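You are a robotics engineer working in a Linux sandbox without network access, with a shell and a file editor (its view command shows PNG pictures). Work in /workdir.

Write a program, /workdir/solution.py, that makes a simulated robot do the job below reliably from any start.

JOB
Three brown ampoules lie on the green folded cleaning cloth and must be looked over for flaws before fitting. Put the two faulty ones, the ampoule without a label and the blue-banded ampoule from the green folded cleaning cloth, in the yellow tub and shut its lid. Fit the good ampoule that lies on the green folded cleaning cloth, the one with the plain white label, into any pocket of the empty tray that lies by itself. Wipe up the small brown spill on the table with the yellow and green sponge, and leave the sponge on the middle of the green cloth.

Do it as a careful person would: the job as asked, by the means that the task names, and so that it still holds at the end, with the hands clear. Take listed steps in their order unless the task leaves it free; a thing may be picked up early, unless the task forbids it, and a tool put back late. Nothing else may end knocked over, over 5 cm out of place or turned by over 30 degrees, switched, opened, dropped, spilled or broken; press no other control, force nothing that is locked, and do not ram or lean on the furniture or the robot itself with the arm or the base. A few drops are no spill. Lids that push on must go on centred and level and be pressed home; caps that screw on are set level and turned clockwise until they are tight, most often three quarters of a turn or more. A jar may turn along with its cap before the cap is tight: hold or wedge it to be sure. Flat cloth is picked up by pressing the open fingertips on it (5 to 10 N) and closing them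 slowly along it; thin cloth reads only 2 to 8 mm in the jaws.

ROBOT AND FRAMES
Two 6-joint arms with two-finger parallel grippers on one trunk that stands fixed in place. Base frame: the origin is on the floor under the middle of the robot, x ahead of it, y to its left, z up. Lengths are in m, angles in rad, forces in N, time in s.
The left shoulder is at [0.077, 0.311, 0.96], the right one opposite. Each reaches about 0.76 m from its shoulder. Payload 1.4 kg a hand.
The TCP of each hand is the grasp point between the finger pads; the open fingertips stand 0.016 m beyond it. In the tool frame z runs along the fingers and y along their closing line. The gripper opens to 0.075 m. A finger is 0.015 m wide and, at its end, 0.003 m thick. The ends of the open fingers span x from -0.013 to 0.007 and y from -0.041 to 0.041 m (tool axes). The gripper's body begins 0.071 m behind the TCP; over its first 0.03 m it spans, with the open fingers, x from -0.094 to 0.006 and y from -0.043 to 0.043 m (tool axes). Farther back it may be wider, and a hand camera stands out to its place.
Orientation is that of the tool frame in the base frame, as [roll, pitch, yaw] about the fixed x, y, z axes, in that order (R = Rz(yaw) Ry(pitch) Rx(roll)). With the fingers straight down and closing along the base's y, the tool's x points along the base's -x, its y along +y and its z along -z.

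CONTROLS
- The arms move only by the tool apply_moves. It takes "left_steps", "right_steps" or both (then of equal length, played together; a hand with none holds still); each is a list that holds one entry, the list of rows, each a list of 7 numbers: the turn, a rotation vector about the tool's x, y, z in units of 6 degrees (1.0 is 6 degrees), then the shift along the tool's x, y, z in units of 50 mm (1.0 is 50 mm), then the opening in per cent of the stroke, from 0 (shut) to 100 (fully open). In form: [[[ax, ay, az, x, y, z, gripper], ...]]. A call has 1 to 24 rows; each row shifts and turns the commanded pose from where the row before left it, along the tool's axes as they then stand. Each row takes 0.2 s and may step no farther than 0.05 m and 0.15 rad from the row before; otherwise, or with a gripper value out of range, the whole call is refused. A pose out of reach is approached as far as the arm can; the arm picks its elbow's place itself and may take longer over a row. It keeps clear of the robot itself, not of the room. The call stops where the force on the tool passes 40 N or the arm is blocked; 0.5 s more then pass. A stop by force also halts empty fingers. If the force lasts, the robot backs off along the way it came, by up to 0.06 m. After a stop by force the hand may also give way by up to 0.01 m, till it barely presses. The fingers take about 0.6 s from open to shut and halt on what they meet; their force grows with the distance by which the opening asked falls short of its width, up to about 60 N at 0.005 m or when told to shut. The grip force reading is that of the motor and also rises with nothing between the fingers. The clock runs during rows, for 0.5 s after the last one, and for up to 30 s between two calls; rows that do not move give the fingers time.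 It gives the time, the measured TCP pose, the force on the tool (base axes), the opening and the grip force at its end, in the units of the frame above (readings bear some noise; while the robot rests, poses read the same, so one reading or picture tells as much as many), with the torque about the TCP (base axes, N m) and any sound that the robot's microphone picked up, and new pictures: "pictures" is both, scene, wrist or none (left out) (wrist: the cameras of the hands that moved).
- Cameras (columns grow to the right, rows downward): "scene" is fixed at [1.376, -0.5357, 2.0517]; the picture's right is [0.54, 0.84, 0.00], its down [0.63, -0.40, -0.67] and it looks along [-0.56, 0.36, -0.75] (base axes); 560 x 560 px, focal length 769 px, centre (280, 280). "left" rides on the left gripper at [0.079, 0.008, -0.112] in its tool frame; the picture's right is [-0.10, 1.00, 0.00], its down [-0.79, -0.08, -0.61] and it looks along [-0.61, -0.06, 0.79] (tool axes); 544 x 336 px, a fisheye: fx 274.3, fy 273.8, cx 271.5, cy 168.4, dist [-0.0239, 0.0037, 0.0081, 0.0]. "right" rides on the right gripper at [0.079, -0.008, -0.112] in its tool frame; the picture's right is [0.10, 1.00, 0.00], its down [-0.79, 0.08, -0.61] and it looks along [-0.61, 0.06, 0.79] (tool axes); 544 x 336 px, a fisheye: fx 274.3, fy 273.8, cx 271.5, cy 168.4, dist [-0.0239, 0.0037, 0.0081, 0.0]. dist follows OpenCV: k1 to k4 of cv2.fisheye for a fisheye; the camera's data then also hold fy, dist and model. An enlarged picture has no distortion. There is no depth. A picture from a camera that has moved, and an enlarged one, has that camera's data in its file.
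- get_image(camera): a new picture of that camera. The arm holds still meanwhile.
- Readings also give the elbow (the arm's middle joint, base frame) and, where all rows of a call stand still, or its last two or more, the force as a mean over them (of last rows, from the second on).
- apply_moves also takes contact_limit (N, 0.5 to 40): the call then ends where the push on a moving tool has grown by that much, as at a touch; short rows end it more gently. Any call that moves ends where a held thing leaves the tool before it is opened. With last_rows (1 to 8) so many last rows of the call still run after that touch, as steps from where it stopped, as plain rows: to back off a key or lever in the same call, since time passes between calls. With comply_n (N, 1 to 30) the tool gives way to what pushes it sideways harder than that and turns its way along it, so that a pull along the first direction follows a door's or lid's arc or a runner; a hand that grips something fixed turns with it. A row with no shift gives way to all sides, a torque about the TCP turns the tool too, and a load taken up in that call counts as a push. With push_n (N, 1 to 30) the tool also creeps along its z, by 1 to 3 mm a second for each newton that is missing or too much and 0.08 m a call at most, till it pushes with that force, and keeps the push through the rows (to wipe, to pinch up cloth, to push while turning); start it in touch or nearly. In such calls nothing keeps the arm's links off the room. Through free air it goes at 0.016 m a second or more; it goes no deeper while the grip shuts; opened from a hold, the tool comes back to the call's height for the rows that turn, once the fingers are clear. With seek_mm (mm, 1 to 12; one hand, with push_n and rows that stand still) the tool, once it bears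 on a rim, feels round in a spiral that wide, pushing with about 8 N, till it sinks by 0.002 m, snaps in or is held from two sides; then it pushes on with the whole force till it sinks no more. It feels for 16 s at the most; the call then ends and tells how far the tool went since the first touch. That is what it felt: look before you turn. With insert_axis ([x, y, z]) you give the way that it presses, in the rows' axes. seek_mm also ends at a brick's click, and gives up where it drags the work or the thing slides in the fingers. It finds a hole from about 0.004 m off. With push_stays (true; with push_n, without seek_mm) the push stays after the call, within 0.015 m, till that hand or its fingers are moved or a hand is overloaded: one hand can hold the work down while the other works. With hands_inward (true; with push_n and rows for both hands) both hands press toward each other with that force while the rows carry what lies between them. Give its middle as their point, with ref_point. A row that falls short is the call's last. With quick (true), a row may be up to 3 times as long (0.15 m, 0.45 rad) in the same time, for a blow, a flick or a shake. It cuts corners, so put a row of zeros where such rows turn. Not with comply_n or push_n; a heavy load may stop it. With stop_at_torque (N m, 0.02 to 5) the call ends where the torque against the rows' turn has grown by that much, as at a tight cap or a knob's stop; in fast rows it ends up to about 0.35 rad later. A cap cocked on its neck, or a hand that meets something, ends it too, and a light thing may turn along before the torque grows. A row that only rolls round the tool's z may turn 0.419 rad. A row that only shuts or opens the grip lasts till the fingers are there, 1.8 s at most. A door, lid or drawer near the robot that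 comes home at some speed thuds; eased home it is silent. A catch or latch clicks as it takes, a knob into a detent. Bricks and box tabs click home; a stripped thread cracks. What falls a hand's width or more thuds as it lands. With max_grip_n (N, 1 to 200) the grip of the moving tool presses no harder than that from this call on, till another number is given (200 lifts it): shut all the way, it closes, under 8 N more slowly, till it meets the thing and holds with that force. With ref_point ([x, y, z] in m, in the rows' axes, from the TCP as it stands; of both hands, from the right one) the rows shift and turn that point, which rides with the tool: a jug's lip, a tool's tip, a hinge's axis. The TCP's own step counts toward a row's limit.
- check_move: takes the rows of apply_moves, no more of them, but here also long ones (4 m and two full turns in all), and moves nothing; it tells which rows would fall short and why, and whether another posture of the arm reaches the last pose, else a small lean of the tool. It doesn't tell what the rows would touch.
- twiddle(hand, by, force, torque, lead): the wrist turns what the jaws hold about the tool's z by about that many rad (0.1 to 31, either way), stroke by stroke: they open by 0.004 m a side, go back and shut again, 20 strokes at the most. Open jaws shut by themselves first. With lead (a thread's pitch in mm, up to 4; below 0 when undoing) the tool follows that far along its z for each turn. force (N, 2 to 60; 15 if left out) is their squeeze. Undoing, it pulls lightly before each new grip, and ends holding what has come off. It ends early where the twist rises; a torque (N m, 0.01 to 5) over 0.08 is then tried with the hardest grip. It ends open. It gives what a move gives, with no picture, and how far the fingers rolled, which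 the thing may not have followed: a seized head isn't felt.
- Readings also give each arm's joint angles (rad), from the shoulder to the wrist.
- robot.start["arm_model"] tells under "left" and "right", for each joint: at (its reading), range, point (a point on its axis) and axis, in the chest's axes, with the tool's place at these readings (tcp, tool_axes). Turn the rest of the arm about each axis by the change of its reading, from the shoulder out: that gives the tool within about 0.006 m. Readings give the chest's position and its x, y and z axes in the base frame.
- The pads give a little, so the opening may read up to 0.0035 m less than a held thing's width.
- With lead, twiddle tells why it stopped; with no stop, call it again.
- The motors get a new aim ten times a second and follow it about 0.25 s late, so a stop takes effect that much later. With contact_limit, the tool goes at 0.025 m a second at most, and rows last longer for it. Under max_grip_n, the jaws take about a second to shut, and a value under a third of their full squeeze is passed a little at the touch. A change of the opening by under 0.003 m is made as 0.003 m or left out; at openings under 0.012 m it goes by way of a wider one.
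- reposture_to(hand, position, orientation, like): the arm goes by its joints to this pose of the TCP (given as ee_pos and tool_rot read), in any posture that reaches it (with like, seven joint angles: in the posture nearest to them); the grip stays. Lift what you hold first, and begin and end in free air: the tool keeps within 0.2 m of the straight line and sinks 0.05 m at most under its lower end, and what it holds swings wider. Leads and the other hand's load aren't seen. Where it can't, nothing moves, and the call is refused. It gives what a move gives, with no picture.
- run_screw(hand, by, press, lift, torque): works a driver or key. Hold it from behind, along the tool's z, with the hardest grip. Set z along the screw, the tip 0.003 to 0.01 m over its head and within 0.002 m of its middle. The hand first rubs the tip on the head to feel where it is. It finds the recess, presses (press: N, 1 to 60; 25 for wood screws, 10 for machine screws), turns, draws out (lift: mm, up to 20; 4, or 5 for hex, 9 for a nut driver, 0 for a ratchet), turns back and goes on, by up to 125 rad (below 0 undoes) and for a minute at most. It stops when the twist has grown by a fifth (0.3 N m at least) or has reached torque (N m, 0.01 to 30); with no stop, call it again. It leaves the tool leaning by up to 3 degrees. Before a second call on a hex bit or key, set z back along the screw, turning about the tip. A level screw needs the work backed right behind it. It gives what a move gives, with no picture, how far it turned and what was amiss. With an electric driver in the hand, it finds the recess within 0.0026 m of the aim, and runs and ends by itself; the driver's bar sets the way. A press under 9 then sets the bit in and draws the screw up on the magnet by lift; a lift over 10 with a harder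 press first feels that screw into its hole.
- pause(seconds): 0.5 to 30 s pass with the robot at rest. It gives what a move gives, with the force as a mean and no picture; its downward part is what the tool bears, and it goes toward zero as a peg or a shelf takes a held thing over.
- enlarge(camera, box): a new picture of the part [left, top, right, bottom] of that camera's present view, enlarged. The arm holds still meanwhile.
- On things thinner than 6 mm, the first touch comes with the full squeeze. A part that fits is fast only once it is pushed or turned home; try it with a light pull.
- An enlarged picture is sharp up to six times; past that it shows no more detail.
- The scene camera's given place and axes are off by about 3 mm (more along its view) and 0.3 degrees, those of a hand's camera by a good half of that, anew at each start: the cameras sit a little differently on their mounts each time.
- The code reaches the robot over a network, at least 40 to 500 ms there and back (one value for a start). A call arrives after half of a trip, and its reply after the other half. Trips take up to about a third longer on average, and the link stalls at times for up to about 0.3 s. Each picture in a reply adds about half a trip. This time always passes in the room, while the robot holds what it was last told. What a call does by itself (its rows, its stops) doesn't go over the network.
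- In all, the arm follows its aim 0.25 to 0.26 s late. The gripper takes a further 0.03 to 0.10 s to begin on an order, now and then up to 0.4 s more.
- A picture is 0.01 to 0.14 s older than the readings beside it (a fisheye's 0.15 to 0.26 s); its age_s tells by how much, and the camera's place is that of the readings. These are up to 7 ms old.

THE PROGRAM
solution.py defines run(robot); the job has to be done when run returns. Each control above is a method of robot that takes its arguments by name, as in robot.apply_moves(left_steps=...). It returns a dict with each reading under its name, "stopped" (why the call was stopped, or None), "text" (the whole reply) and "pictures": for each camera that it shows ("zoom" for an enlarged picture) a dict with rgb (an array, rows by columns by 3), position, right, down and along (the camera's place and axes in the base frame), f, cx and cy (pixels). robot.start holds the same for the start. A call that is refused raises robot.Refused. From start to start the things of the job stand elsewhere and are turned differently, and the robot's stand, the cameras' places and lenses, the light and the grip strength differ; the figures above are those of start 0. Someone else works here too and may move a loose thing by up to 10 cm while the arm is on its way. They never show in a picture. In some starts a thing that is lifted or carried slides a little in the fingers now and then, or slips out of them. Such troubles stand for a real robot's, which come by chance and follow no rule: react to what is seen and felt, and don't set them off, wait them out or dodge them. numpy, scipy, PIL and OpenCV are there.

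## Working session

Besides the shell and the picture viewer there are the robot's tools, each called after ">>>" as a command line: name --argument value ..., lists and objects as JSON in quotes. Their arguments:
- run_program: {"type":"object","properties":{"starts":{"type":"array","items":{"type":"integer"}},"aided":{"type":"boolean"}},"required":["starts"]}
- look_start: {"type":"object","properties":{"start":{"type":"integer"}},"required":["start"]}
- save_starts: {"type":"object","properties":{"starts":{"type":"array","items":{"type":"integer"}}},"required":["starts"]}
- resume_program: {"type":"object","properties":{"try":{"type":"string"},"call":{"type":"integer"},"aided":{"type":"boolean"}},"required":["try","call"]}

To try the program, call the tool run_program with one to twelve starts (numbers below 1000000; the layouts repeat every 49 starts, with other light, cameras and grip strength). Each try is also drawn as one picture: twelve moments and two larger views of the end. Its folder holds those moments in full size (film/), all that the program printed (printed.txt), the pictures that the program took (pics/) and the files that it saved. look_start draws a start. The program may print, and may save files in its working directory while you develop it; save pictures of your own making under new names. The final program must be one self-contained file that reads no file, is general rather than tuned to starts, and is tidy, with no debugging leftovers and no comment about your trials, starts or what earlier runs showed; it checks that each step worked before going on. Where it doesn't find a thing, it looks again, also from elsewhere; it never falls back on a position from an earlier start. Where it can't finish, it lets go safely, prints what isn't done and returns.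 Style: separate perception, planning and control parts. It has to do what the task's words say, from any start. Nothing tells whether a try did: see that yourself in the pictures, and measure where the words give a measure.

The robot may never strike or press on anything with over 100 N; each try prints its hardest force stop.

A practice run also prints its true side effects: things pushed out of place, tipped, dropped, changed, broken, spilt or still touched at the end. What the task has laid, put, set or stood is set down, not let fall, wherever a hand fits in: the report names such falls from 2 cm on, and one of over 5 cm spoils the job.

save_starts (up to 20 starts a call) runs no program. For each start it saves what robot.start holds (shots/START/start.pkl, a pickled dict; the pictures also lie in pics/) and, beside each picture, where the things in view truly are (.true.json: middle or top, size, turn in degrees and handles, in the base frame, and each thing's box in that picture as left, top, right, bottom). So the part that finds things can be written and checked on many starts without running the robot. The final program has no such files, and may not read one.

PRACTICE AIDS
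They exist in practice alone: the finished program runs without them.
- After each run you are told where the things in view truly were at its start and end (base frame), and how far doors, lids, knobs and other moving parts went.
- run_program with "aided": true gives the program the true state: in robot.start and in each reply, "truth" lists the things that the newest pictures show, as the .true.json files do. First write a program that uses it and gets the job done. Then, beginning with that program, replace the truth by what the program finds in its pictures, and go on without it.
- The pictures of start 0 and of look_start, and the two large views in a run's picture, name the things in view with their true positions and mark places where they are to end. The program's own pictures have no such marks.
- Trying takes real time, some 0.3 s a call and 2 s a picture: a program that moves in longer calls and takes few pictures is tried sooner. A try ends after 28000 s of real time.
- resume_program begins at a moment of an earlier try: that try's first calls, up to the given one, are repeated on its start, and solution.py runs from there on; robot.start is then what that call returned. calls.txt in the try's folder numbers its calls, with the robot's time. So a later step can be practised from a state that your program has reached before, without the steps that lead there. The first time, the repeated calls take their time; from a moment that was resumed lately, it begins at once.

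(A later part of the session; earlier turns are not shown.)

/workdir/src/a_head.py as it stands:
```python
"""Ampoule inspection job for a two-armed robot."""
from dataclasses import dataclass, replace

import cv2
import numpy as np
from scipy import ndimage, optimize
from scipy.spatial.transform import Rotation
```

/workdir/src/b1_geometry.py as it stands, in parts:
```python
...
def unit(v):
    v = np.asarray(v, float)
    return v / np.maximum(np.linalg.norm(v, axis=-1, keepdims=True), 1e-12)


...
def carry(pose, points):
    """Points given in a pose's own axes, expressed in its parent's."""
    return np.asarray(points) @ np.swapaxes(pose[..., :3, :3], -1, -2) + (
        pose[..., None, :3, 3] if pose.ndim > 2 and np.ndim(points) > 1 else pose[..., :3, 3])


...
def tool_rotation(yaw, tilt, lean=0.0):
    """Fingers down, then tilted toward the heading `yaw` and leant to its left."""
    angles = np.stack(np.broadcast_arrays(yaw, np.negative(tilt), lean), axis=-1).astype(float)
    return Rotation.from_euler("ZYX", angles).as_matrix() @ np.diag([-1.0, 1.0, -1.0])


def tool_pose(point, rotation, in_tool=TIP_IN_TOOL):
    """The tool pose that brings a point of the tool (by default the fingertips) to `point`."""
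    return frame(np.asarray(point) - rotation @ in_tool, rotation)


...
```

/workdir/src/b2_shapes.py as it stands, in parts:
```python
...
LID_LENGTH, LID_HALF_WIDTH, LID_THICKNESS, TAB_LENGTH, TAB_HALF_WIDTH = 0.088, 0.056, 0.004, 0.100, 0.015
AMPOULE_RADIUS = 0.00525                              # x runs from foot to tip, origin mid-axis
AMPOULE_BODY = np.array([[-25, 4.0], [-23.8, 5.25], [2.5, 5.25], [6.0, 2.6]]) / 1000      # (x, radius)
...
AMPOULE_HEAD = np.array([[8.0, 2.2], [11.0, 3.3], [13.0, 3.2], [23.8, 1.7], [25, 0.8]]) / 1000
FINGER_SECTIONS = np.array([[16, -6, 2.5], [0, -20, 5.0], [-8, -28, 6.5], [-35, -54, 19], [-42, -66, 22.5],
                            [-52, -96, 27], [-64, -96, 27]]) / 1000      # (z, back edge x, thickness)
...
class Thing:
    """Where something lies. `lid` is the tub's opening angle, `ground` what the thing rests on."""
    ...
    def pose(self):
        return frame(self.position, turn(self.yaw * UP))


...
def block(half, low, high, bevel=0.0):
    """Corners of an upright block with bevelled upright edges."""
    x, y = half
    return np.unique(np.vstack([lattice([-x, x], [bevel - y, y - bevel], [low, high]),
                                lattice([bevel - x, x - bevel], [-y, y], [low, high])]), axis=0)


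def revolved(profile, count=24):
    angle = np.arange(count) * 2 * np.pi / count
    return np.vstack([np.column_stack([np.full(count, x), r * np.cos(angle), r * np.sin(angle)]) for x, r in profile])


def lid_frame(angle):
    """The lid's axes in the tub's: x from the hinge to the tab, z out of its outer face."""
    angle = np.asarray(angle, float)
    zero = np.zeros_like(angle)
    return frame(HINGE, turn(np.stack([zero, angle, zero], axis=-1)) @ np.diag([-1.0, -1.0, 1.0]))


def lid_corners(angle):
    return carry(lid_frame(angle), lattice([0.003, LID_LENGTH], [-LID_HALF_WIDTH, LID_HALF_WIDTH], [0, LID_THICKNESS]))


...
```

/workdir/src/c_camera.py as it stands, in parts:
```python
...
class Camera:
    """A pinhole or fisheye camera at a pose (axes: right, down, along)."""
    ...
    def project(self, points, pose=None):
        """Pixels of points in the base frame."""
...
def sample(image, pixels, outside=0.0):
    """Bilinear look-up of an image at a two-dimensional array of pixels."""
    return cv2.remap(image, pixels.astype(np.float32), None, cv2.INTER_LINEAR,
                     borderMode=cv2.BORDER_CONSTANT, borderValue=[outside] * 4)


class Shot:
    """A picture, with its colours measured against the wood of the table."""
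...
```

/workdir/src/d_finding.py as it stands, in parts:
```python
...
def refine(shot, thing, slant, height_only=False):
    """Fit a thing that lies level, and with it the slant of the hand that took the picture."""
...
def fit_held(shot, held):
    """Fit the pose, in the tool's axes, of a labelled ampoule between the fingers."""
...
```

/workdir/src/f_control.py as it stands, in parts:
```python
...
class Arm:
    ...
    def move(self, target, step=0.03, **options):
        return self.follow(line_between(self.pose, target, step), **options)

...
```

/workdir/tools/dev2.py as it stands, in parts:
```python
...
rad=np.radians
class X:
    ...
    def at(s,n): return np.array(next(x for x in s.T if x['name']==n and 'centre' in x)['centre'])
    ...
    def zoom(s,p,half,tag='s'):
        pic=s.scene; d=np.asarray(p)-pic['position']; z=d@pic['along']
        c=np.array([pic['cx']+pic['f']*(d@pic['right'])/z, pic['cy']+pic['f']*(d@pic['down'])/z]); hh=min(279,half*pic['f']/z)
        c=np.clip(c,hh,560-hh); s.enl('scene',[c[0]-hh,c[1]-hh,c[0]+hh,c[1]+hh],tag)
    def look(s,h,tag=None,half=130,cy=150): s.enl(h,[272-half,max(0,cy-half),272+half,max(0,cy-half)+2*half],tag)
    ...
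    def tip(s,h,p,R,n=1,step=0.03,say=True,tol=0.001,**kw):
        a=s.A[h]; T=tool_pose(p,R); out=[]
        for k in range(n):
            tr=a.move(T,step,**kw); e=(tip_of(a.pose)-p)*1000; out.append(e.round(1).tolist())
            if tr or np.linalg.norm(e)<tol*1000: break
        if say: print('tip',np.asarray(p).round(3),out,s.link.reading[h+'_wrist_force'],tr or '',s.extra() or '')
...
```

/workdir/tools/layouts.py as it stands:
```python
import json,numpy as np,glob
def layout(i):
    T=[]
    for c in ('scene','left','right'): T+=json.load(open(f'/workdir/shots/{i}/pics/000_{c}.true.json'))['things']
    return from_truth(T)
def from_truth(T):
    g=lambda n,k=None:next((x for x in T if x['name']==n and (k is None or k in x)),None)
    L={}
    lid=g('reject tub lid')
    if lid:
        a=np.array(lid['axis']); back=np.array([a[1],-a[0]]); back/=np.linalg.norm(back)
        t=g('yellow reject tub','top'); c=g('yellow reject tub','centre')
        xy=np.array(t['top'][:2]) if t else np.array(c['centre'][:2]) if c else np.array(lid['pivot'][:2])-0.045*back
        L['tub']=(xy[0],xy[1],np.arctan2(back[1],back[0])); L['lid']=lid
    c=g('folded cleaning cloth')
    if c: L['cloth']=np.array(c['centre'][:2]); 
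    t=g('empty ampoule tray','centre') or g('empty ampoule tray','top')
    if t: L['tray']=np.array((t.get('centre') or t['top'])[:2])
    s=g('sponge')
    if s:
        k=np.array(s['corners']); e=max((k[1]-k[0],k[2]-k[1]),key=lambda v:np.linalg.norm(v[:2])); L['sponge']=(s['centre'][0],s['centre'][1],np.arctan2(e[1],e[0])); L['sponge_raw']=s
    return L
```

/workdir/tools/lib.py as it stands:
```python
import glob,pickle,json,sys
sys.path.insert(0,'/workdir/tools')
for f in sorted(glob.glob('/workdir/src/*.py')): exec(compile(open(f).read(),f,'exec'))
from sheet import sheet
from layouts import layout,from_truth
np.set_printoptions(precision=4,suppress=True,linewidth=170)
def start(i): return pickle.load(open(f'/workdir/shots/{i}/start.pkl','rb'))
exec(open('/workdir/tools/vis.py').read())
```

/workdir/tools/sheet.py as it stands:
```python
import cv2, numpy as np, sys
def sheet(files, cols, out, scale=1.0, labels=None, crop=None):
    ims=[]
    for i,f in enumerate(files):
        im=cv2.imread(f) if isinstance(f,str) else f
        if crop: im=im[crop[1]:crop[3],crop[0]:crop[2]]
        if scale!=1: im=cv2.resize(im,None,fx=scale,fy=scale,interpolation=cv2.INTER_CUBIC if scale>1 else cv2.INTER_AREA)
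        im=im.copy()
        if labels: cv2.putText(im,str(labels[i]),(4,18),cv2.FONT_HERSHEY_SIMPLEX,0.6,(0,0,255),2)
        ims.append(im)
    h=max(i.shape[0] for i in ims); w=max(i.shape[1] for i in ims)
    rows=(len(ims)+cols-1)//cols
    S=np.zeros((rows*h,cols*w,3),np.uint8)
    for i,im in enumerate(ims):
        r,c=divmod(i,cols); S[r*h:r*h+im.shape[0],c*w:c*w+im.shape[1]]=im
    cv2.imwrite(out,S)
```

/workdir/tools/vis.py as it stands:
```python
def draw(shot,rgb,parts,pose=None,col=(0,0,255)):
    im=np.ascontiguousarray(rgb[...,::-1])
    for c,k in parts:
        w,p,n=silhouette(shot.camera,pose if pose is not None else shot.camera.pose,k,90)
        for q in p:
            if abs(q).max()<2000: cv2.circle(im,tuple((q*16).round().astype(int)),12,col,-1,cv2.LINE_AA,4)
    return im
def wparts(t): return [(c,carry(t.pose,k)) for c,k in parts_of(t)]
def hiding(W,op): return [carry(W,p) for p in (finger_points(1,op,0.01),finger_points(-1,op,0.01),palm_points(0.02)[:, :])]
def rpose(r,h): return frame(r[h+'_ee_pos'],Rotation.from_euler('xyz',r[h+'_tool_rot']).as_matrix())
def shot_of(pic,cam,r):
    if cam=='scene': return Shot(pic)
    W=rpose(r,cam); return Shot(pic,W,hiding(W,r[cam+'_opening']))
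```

View /workdir/view/a.png

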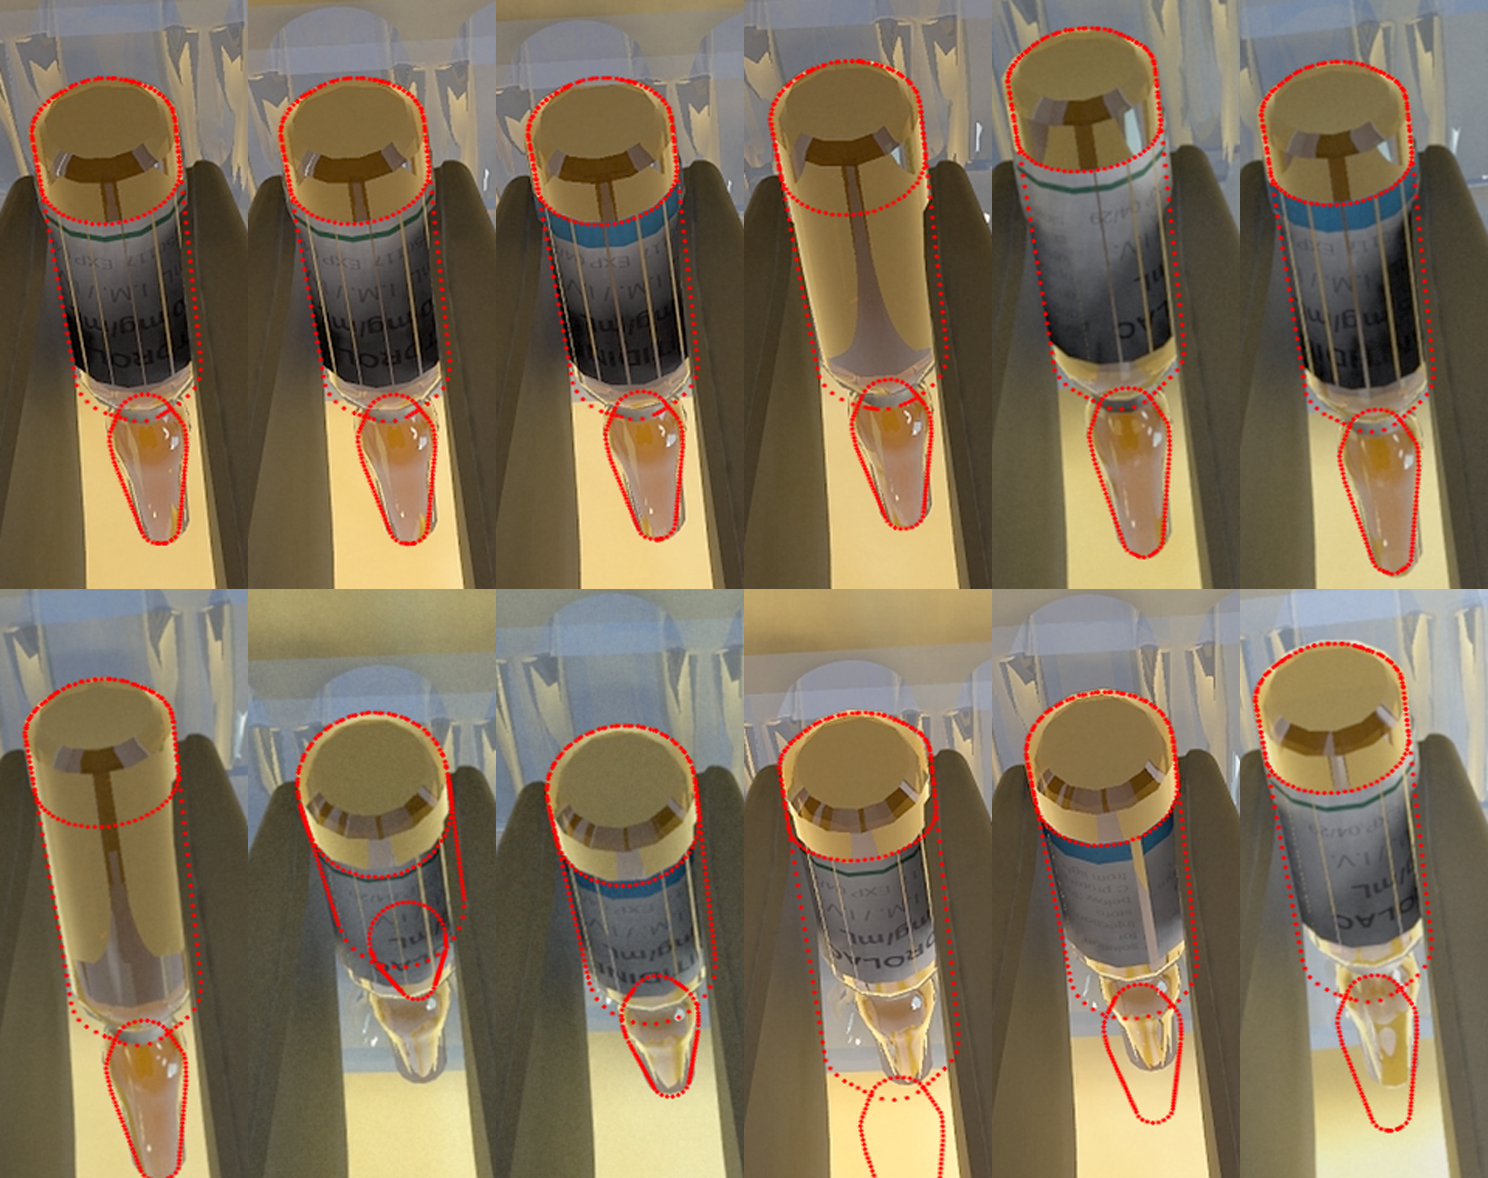

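```bash
cd /workdir && python3 - <<'E'
import sys; sys.path.insert(0,'/workdir/tools')
from lib import *
for i in range(49):
    p=start(i)['pictures']['scene']; c=np.append(layout(i)['cloth'],0.745); v=c-p['position']
    if -unit(v)[2]>0.8 or np.linalg.norm(v)<1.35: print(i,unit(v).round(2),np.linalg.norm(v).round(2),round(p['f']))
E
cat > /tmp/exp.py <<'E'
def go(x):
    A=x.A
    A['left'].move(tool_pose([0.25,0.5,1.0],tool_rotation(0.3,0)),0.045)
    A['right'].move(tool_pose([0.25,-0.5,1.0],tool_rotation(-0.3,0)),0.045)
    x.T=x.robot.get_image(camera='scene')['truth']
    for n in ('ampoule','blue-banded ampoule','unlabelled ampoule'):
        p=[np.array(t['centre']) for t in x.T if t['name']==n and t['centre'][0]<0.6 and t['centre'][1]<0.3][0]
        x.zoom(p,0.045,n)
    tr=x.at('empty ampoule tray'); cl=x.at('folded cleaning cloth')
    x.zoom(tr,0.09,'tray'); x.zoom(tr+[0,0.04,0],0.05,'tray'); x.zoom(cl,0.13,'cloth')
    for tilt,h in ((0,0.12),(12,0.09),(12,0.05)):
        x.tip('left',cl+[0.0,0,h+0.01],tool_rotation(0,rad(tilt)))
        x.look('left','cl',150); x.look('left','cl',100,cy=100)
E
cat src/a_head.py src/b1_geometry.py src/f_control.py tools/dev2.py /tmp/exp.py > solution.py
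```

```text
1 [-0.16  0.64 -0.75] 1.11 544
2 [-0.67 -0.09 -0.74] 0.96 462
3 [-0.45 -0.51 -0.74] 0.94 667
4 [-0.61 -0.31 -0.73] 0.86 619
6 [-0.59 -0.02 -0.81] 0.88 588
7 [-0.71 -0.31 -0.64] 0.93 468
8 [-0.2  -0.6  -0.77] 0.77 545
9 [-0.58 -0.12 -0.81] 1.02 654
10 [-0.54  0.16 -0.83] 1.02 705
11 [-0.48 -0.05 -0.87] 0.97 756
12 [ 0.1  -0.56 -0.82] 1.2 769
13 [-0.42  0.55 -0.72] 1.01 558
14 [-0.48  0.34 -0.81] 1.0 675
15 [-0.6  -0.2  -0.77] 0.84 578
16 [-0.7  -0.23 -0.68] 0.86 570
17 [-0.73 -0.02 -0.68] 0.82 682
18 [ 0.63 -0.44 -0.64] 0.99 764
19 [ 0.02  0.61 -0.79] 1.12 579
20 [-0.28  0.71 -0.64] 1.06 579
21 [ 0.16 -0.51 -0.85] 0.99 769
22 [-0.25 -0.5  -0.83] 1.32 769
23 [-0.27 -0.67 -0.69] 1.14 769
25 [-0.18  0.82 -0.54] 1.09 606
26 [-0.4 -0.2 -0.9] 0.93 556
27 [-0.13 -0.37 -0.92] 1.22 769
28 [-0.28 -0.27 -0.92] 0.87 601
29 [-0.55 -0.37 -0.75] 1.16 764
30 [-0.27 -0.52 -0.81] 0.77 566
31 [-0.56 -0.36 -0.75] 0.94 489
32 [-0.05 -0.6  -0.8 ] 0.89 765
33 [-0.78 -0.1  -0.61] 0.96 452
34 [-0.4  -0.48 -0.78] 0.94 692
35 [-0.33  0.52 -0.79] 1.03 548
36 [-0.57 -0.08 -0.82] 0.98 674
37 [-0.65  0.14 -0.75] 1.02 542
38 [-0.29 -0.63 -0.72] 0.93 597
39 [-0.76 -0.23 -0.61] 1.13 769
40 [-0.67  0.42 -0.61] 0.96 656
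41 [-0.47 -0.03 -0.88] 0.95 553
42 [-0.59 -0.41 -0.7 ] 0.79 546
43 [-0.49 -0.24 -0.84] 1.0 613
44 [-0.24 -0.46 -0.85] 1.01 688
45 [-0.3   0.45 -0.84] 1.02 581
46 [-0.4   0.54 -0.74] 1.0 571
47 [-0.27  0.56 -0.78] 1.05 540
48 [-0.58 -0.32 -0.75] 0.95 466
```

>>> run_program --starts '[32,27]' --aided true

```text
start 32: the program crashed; ended at 5 s after 7 calls; force stops 0; side effects: sponge was laid on the spill, not wiped over it; picture: runs/015_start32/film.png
truly, at the start (base frame, m): unlabelled ampoule middle [0.396, 0.27, 0.745], turned -90.0 degrees; blue-banded ampoule middle [0.396, 0.22, 0.745], turned -90.0 degrees; reject tub lid middle [0.598, -0.033, 0.856], turned to 120.2 degrees (shut 0.0, open 125.0); ampoule middle [0.396, 0.165, 0.745], turned -90.0 degrees; empty ampoule tray top [0.34, 0.02, 0.721], turned -90.0 degrees; sponge middle [0.416, -0.303, 0.736]; folded cleaning cloth middle [0.39, 0.22, 0.73], turned -90.0 degrees; empty ampoule tray middle [0.34, 0.02, 0.723], turned -90.0 degrees; yellow reject tub middle [0.528, -0.043, 0.767], turned -82.0 degrees; long carton flap middle [0.546, 0.678, 0.874], turned to 128.0 degrees (shut 0.0, open 170.0); short carton flap middle [0.414, 0.841, 0.824], turned to 3.9 degrees (shut 0.0, open 170.0)
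truly, at the end (base frame, m): unlabelled ampoule middle [0.396, 0.27, 0.745], turned -90.0 degrees; blue-banded ampoule middle [0.396, 0.22, 0.745], turned -90.0 degrees; reject tub lid middle [0.598, -0.033, 0.856], turned to 120.2 degrees (shut 0.0, open 125.0); ampoule middle [0.396, 0.165, 0.745], turned -90.0 degrees; empty ampoule tray top [0.34, 0.02, 0.721], turned -90.0 degrees; sponge middle [0.416, -0.303, 0.736]; folded cleaning cloth middle [0.39, 0.22, 0.73], turned -90.0 degrees; long carton flap middle [0.546, 0.678, 0.874], turned to 128.0 degrees (shut 0.0, open 170.0); short carton flap middle [0.414, 0.841, 0.824], turned to 3.9 degrees (shut 0.0, open 170.0); carton end flap middle [0.567, -0.471, 0.721], turned to 90.0 degrees (shut 0.0, open 92.0); carton side panel middle [0.555, -0.382, 0.73], turned to 1.2 degrees (shut 86.0, open 0.0); ampoule middle [0.508, 0.765, 0.782], turned -106.0 degrees; carton front panel middle [0.587, -0.39, 0.738], turned to 1.2 degrees (shut 86.0, open 0.0)
truly, parts that move: reject tub lid turns from 0 (shut) to 125 (open) degrees: 120.2 at the start, 120.2 to 120.2 on the way, 120.2 at the end; long carton flap turns from 0 (shut) to 170 (open) degrees: 128 at the start, 128 to 128 on the way, 128 at the end; short carton flap turns from 0 (shut) to 170 (open) degrees: 3.9 at the start, 3.9 to 3.9 on the way, 3.9 at the end; carton end flap turns from 0 (shut) to 92 (open) degrees: 90 at the start, 90 to 90 on the way, 90 at the end; carton side panel turns from 86 (shut) to 0 (open) degrees: 1.2 at the start, 1.2 to 1.2 on the way, 1.2 at the end; carton front panel turns from 86 (shut) to 0 (open) degrees: 1.2 at the start, 1.2 to 1.2 on the way, 1.2 at the end
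Traceback (most recent call last):
  File "solution.py", line 261, in run
    try: go(x)
         ~~^^^
  File "solution.py", line 271, in go
    tr=x.at('empty ampoule tray'); cl=x.at('folded cleaning cloth')
  File "solution.py", line 240, in at
    def at(s,n): return np.array(next(x for x in s.T if x['name']==n and 'centre' in x)['centre'])
                                 ~~~~^^^^^^^^^^^^^^^^^^^^^^^^^^^^^^^^^^^^^^^^^^^^^^^^^^
StopIteration

start 27: the program crashed; ended at 7 s after 7 calls; force stops 0; side effects: sponge was laid on the spill, not wiped over it; picture: runs/015_start27/film.png
truly, at the start (base frame, m): unlabelled ampoule middle [0.396, 0.27, 0.745], turned -90.0 degrees; blue-banded ampoule middle [0.396, 0.22, 0.745], turned -90.0 degrees; reject tub lid middle [0.372, -0.019, 0.856], turned to 120.2 degrees (shut 0.0, open 125.0); ampoule middle [0.396, 0.165, 0.745], turned -90.0 degrees; empty ampoule tray top [0.34, 0.02, 0.721], turned -90.0 degrees; sponge middle [0.474, -0.221, 0.736]; folded cleaning cloth middle [0.39, 0.22, 0.73], turned -90.0 degrees; empty ampoule tray middle [0.34, 0.02, 0.723], turned -90.0 degrees; yellow reject tub middle [0.443, -0.024, 0.767], turned 86.0 degrees
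truly, at the end (base frame, m): unlabelled ampoule middle [0.396, 0.27, 0.745], turned -90.0 degrees; yellow reject tub top [0.442, -0.024, 0.723], turned 86.0 degrees; blue-banded ampoule middle [0.396, 0.22, 0.745], turned -90.0 degrees; reject tub lid middle [0.372, -0.019, 0.856], turned to 120.2 degrees (shut 0.0, open 125.0); ampoule middle [0.396, 0.165, 0.745], turned -90.0 degrees; empty ampoule tray top [0.34, 0.02, 0.721], turned -90.0 degrees; sponge middle [0.474, -0.221, 0.736]; folded cleaning cloth middle [0.39, 0.22, 0.73], turned -90.0 degrees; long carton flap middle [0.546, 0.678, 0.874], turned to 128.0 degrees (shut 0.0, open 170.0); short carton flap middle [0.414, 0.841, 0.824], turned to 3.9 degrees (shut 0.0, open 170.0); carton end flap middle [0.567, -0.471, 0.721], turned to 90.0 degrees (shut 0.0, open 92.0); carton side panel middle [0.555, -0.382, 0.73], turned to 1.2 degrees (shut 86.0, open 0.0); carton front panel middle [0.587, -0.39, 0.738], turned to 1.2 degrees (shut 86.0, open 0.0)
truly, parts that move: reject tub lid turns from 0 (shut) to 125 (open) degrees: 120.2 at the start, 120.2 to 120.2 on the way, 120.2 at the end; long carton flap turns from 0 (shut) to 170 (open) degrees: 128 at the start, 128 to 128 on the way, 128 at the end; short carton flap turns from 0 (shut) to 170 (open) degrees: 3.9 at the start, 3.9 to 3.9 on the way, 3.9 at the end; carton end flap turns from 0 (shut) to 92 (open) degrees: 90 at the start, 90 to 90 on the way, 90 at the end; carton side panel turns from 86 (shut) to 0 (open) degrees: 1.2 at the start, 1.2 to 1.2 on the way, 1.2 at the end; carton front panel turns from 86 (shut) to 0 (open) degrees: 1.2 at the start, 1.2 to 1.2 on the way, 1.2 at the end
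Traceback (most recent call last):
  File "solution.py", line 261, in run
    try: go(x)
         ~~^^^
  File "solution.py", line 271, in go
    tr=x.at('empty ampoule tray'); cl=x.at('folded cleaning cloth')
  File "solution.py", line 240, in at
    def at(s,n): return np.array(next(x for x in s.T if x['name']==n and 'centre' in x)['centre'])
                                 ~~~~^^^^^^^^^^^^^^^^^^^^^^^^^^^^^^^^^^^^^^^^^^^^^^^^^^
StopIteration
```

```bash
cd /workdir && cat > /tmp/v.py <<'E'
import sys,time,os; sys.path.insert(0,'/workdir/tools')
from lib import *
ims=[]
for r in sorted(glob.glob('runs/015*/log.pkl')):
  LG=pickle.load(open(r,'rb'))
  for i,l in enumerate(LG):
    cam=Camera(l['pic']); c=np.array([0.396,(0.165,0.22,0.27)[i],0.745]); ax=np.array([1.,0,0]); v=unit(c-cam.pose[:3,3]); s=unit(np.cross(v,ax))
    for it in range(2):
        g=c+np.arange(-30,30,0.08)[None,:,None]*1e-3*ax+np.arange(-8,8,0.08)[:,None,None]*1e-3*s
        im=sample(l['pic']['rgb'],cam.project(g))
        if it==0:
            g=c+np.arange(-40,40,0.1)[None,:,None]*1e-3*ax+np.arange(-20,20,0.1)[:,None,None]*1e-3*s
            im=sample(l['pic']['rgb'],cam.project(g)); m=im[...,1].astype(int)-im[...,0]<8
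            lab,n=ndimage.label(ndimage.binary_closing(m,np.ones((25,25)))); k=np.bincount(lab[lab>0]).argmax(); ys,xs=np.nonzero(lab==k)
            c=(g[ys.min(),xs.min()]+g[ys.max(),xs.max()])/2
    im=np.ascontiguousarray((255*(im[...,::-1]/255)**0.7).astype(np.uint8))
    for a in range(-25,26,5):
        for b in (-5,0,5): cv2.circle(im,(int(round((a+30)/0.08)),int(round((b+8)/0.08))),1,(0,0,255),-1)
    ims.append(im); print(r,i,round(l['pic']['f']),round(v@ax,2))
sheet(ims,2,'view/a.png')
E
python3 /tmp/v.py
```

```text
runs/015_start27/log.pkl 0 7693 -0.12
runs/015_start27/log.pkl 1 7558 -0.12
runs/015_start27/log.pkl 2 7428 -0.12
runs/015_start32/log.pkl 0 5636 -0.04
runs/015_start32/log.pkl 1 5422 -0.04
runs/015_start32/log.pkl 2 5224 -0.04
```

View /workdir/view/a.png

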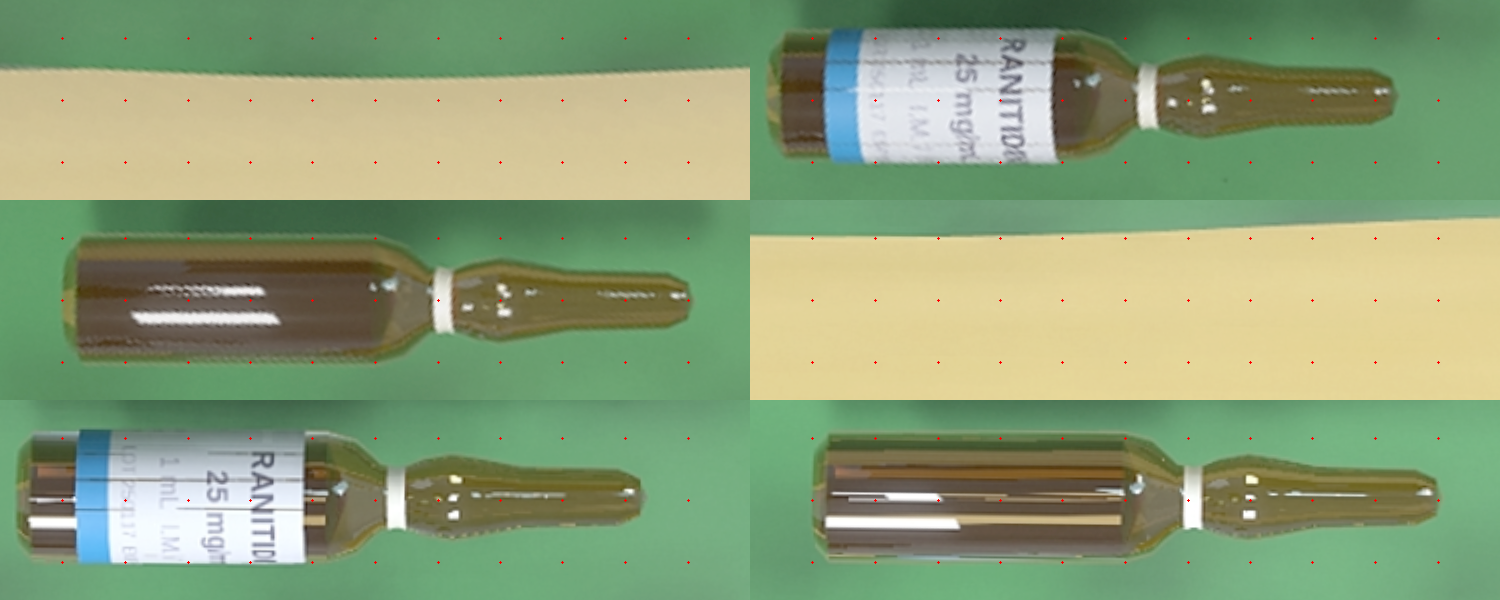

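```bash
cd /workdir && python3 - <<'E'
import re
s=open('src/b2_shapes.py').read()
a=s.index('AMPOULE_RADIUS'); b=s.index('FINGER_SECTIONS =')
s=s[:a]+'''AMPOULE_RADIUS = 0.0052                               # x runs from foot to tip; profiles are (x, radius)
AMPOULE_FOOT = np.array([[-25, 3.6], [-23.9, 4.95], [-20.2, 4.95]]) / 1000
AMPOULE_BODY = np.array([[-25, 3.6], [-23.9, 5.0], [0.0, 5.1], [2.3, 4.1], [4.7, 2.5]]) / 1000
AMPOULE_HEAD = np.array([[6.2, 2.4], [9.8, 3.1], [23.8, 1.9], [25, 0.9]]) / 1000
'''+s[b:]
open('src/b2_shapes.py','w').write(s)
E
cat > /tmp/v2.py <<'E'
import sys,time; sys.path.insert(0,'/workdir/tools')
from lib import *
ims=[]
for r,idx in [('014_start13',[0,2,4,7,9,11]),('014_start39',[0,2,4,7,9,11])]:
  LG=pickle.load(open(f'runs/{r}/log.pkl','rb'))
  for i in idx:
    l=LG[i]; W=rpose(l['read'],l['cam']); sh=Shot(l['pic'],W)
    R=tool_rotation(0,np.radians(12)); held=np.linalg.inv(tool_pose([-0.006,0,-0.005],R))
    t0=time.time(); h,q=fit_held(sh,held)
    print(r,i,l['tag'],(h[:3,3]*1000).round(1),np.degrees(np.arctan2(-h[2,0],-h[0,0])).round(1),round(q,2),round(time.time()-t0,2))
    lens=np.linalg.inv(W)@sh.given_pose
    im=draw(sh,(255*(l['pic']['rgb']/255)**0.7).astype(np.uint8),[(0,carry(h,revolved(p))) for p in (AMPOULE_FOOT,AMPOULE_HEAD)],lens)
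    ims.append(im[90:470,180:340])
sheet(ims,12,'view/a.png',scale=0.9)
E
python3 /tmp/v2.py
```

```text
014_start13 0 lift [-10.   -0.8  13.6] -15.7 0.7 0.11
014_start13 2 down [-9.8 -1.5 13.2] -15.6 0.8 0.07
014_start13 4 drag [-10.2  -1.3  13.3] -15.7 0.84 0.07
014_start13 7 lift [-10.6  -1.8  14.8] -15.8 0.8 0.07
014_start13 9 down [-10.3  -1.   13.7] -16.1 0.82 0.07
014_start13 11 drag [-10.4  -1.2  13.9] -16.0 0.76 0.07
014_start39 0 lift [-6.3 -0.6  9.3] -10.4 0.47 0.08
014_start39 2 down [-5.8 -1.3  8.9] -10.6 0.74 0.07
014_start39 4 drag [-5.8 -1.3  8.8] -10.7 0.72 0.1
014_start39 7 lift [-9.1 -1.4 10.3] -10.3 0.54 0.08
014_start39 9 down [-8.4 -1.   9.2] -11.1 0.81 0.07
014_start39 11 drag [-8.4 -1.   9.7] -11.0 0.83 0.07
```

View /workdir/view/a.png

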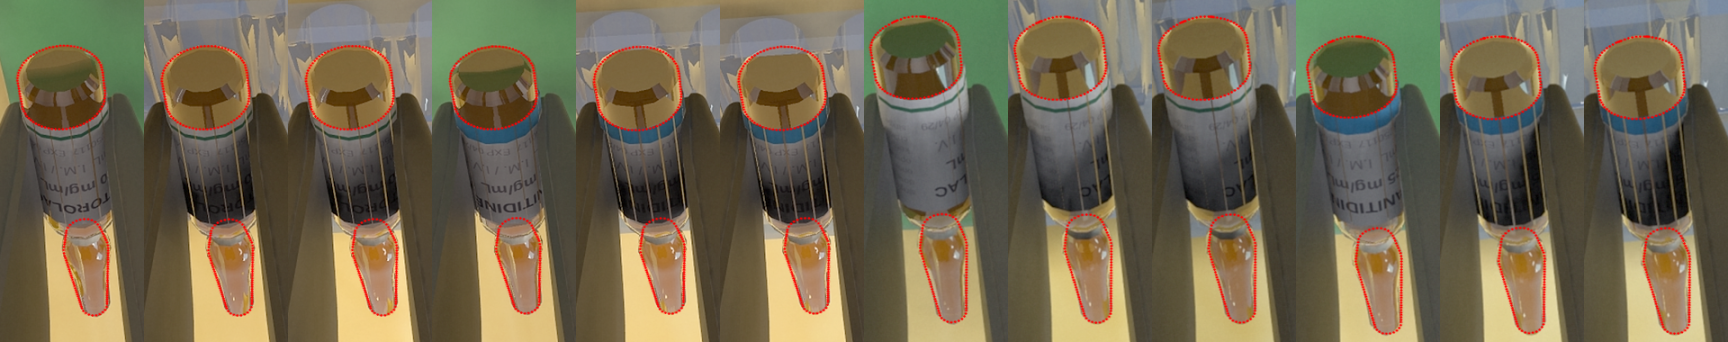

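```bash
cd /workdir && cat > /tmp/v.py <<'E'
import sys,time; sys.path.insert(0,'/workdir/tools')
from lib import *
D={k:[] for k in('lid out','lid in','wall','inside','wood')}
for i in range(49):
    s=start(i); L=layout(i); sh=shot_of(s['pictures']['scene'],'scene',s)
    t=Thing('tub',np.array([*L['tub'][:2],TABLE_Z]),L['tub'][2],np.radians(120))
    t,_,q=refine(sh,t,np.zeros(3)); cam=sh.camera
    def mask(p):
        m=np.zeros((560,560),np.uint8); cv2.fillConvexPoly(m,cv2.convexHull(cam.project(carry(t.pose,p)).round().astype(np.int32)),1); return m
    er=lambda m,k=5:cv2.erode(m,np.ones((k,k)))>0; di=lambda m,k=5:cv2.dilate(m,np.ones((k,k)))>0
    lid=mask(lid_corners(t.lid)); box=mask(block(TUB_HALF,0,TUB_HEIGHT)); top=mask(block(TUB_HALF,TUB_HEIGHT,TUB_HEIGHT))
    F=t.pose@lid_frame(t.lid); out=(cam.pose[:3,3]-F[:3,3])@F[:3,2]>0
    add=lambda k,m,n=60:D[k].append(sh.tones[m][np.random.randint(m.sum(),size=n)]) if m.sum()>20 else None
    add('lid out' if out else 'lid in',er(lid)); add('wall',er(box)&~di(lid)&~di(top)); add('inside',er(top)&~di(lid))
    add('wood',di(box|lid,31)&~di(box|lid,7),120)
W=420; ims=[]
col={'lid out':(255,0,0),'lid in':(255,160,0),'wall':(0,0,255),'inside':(200,0,200),'wood':(0,150,0)}
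for ax,lo,hi in((2,-1.8,0.5),(0,-0.3,0.6)):
    im=np.full((700,700,3),255,np.uint8)
    X=lambda b:(b+1.8)/2.2*700; Y=lambda v:(hi-v)/(hi-lo)*700
    for b in np.arange(-1.8,0.41,0.2): cv2.line(im,(int(X(b)),0),(int(X(b)),700),(220,)*3); cv2.putText(im,f'{b:.1f}',(int(X(b)),695),0,0.4,(0,0,0))
    for v in np.arange(round(lo,1),hi,0.2 if ax else 0.1): cv2.line(im,(0,int(Y(v))),(700,int(Y(v))),(220,)*3); cv2.putText(im,f'{v:.1f}',(0,int(Y(v))),0,0.4,(0,0,0))
    for k in ('wood','wall','inside','lid in','lid out'):
        for p in np.vstack(D[k]): cv2.circle(im,(int(X(p[1])),int(Y(p[ax]))),1,col[k],-1)
    ims.append(im)
sheet(ims,2,'view/a.png')
E
python3 /tmp/v.py
```

```text
(no output)
```

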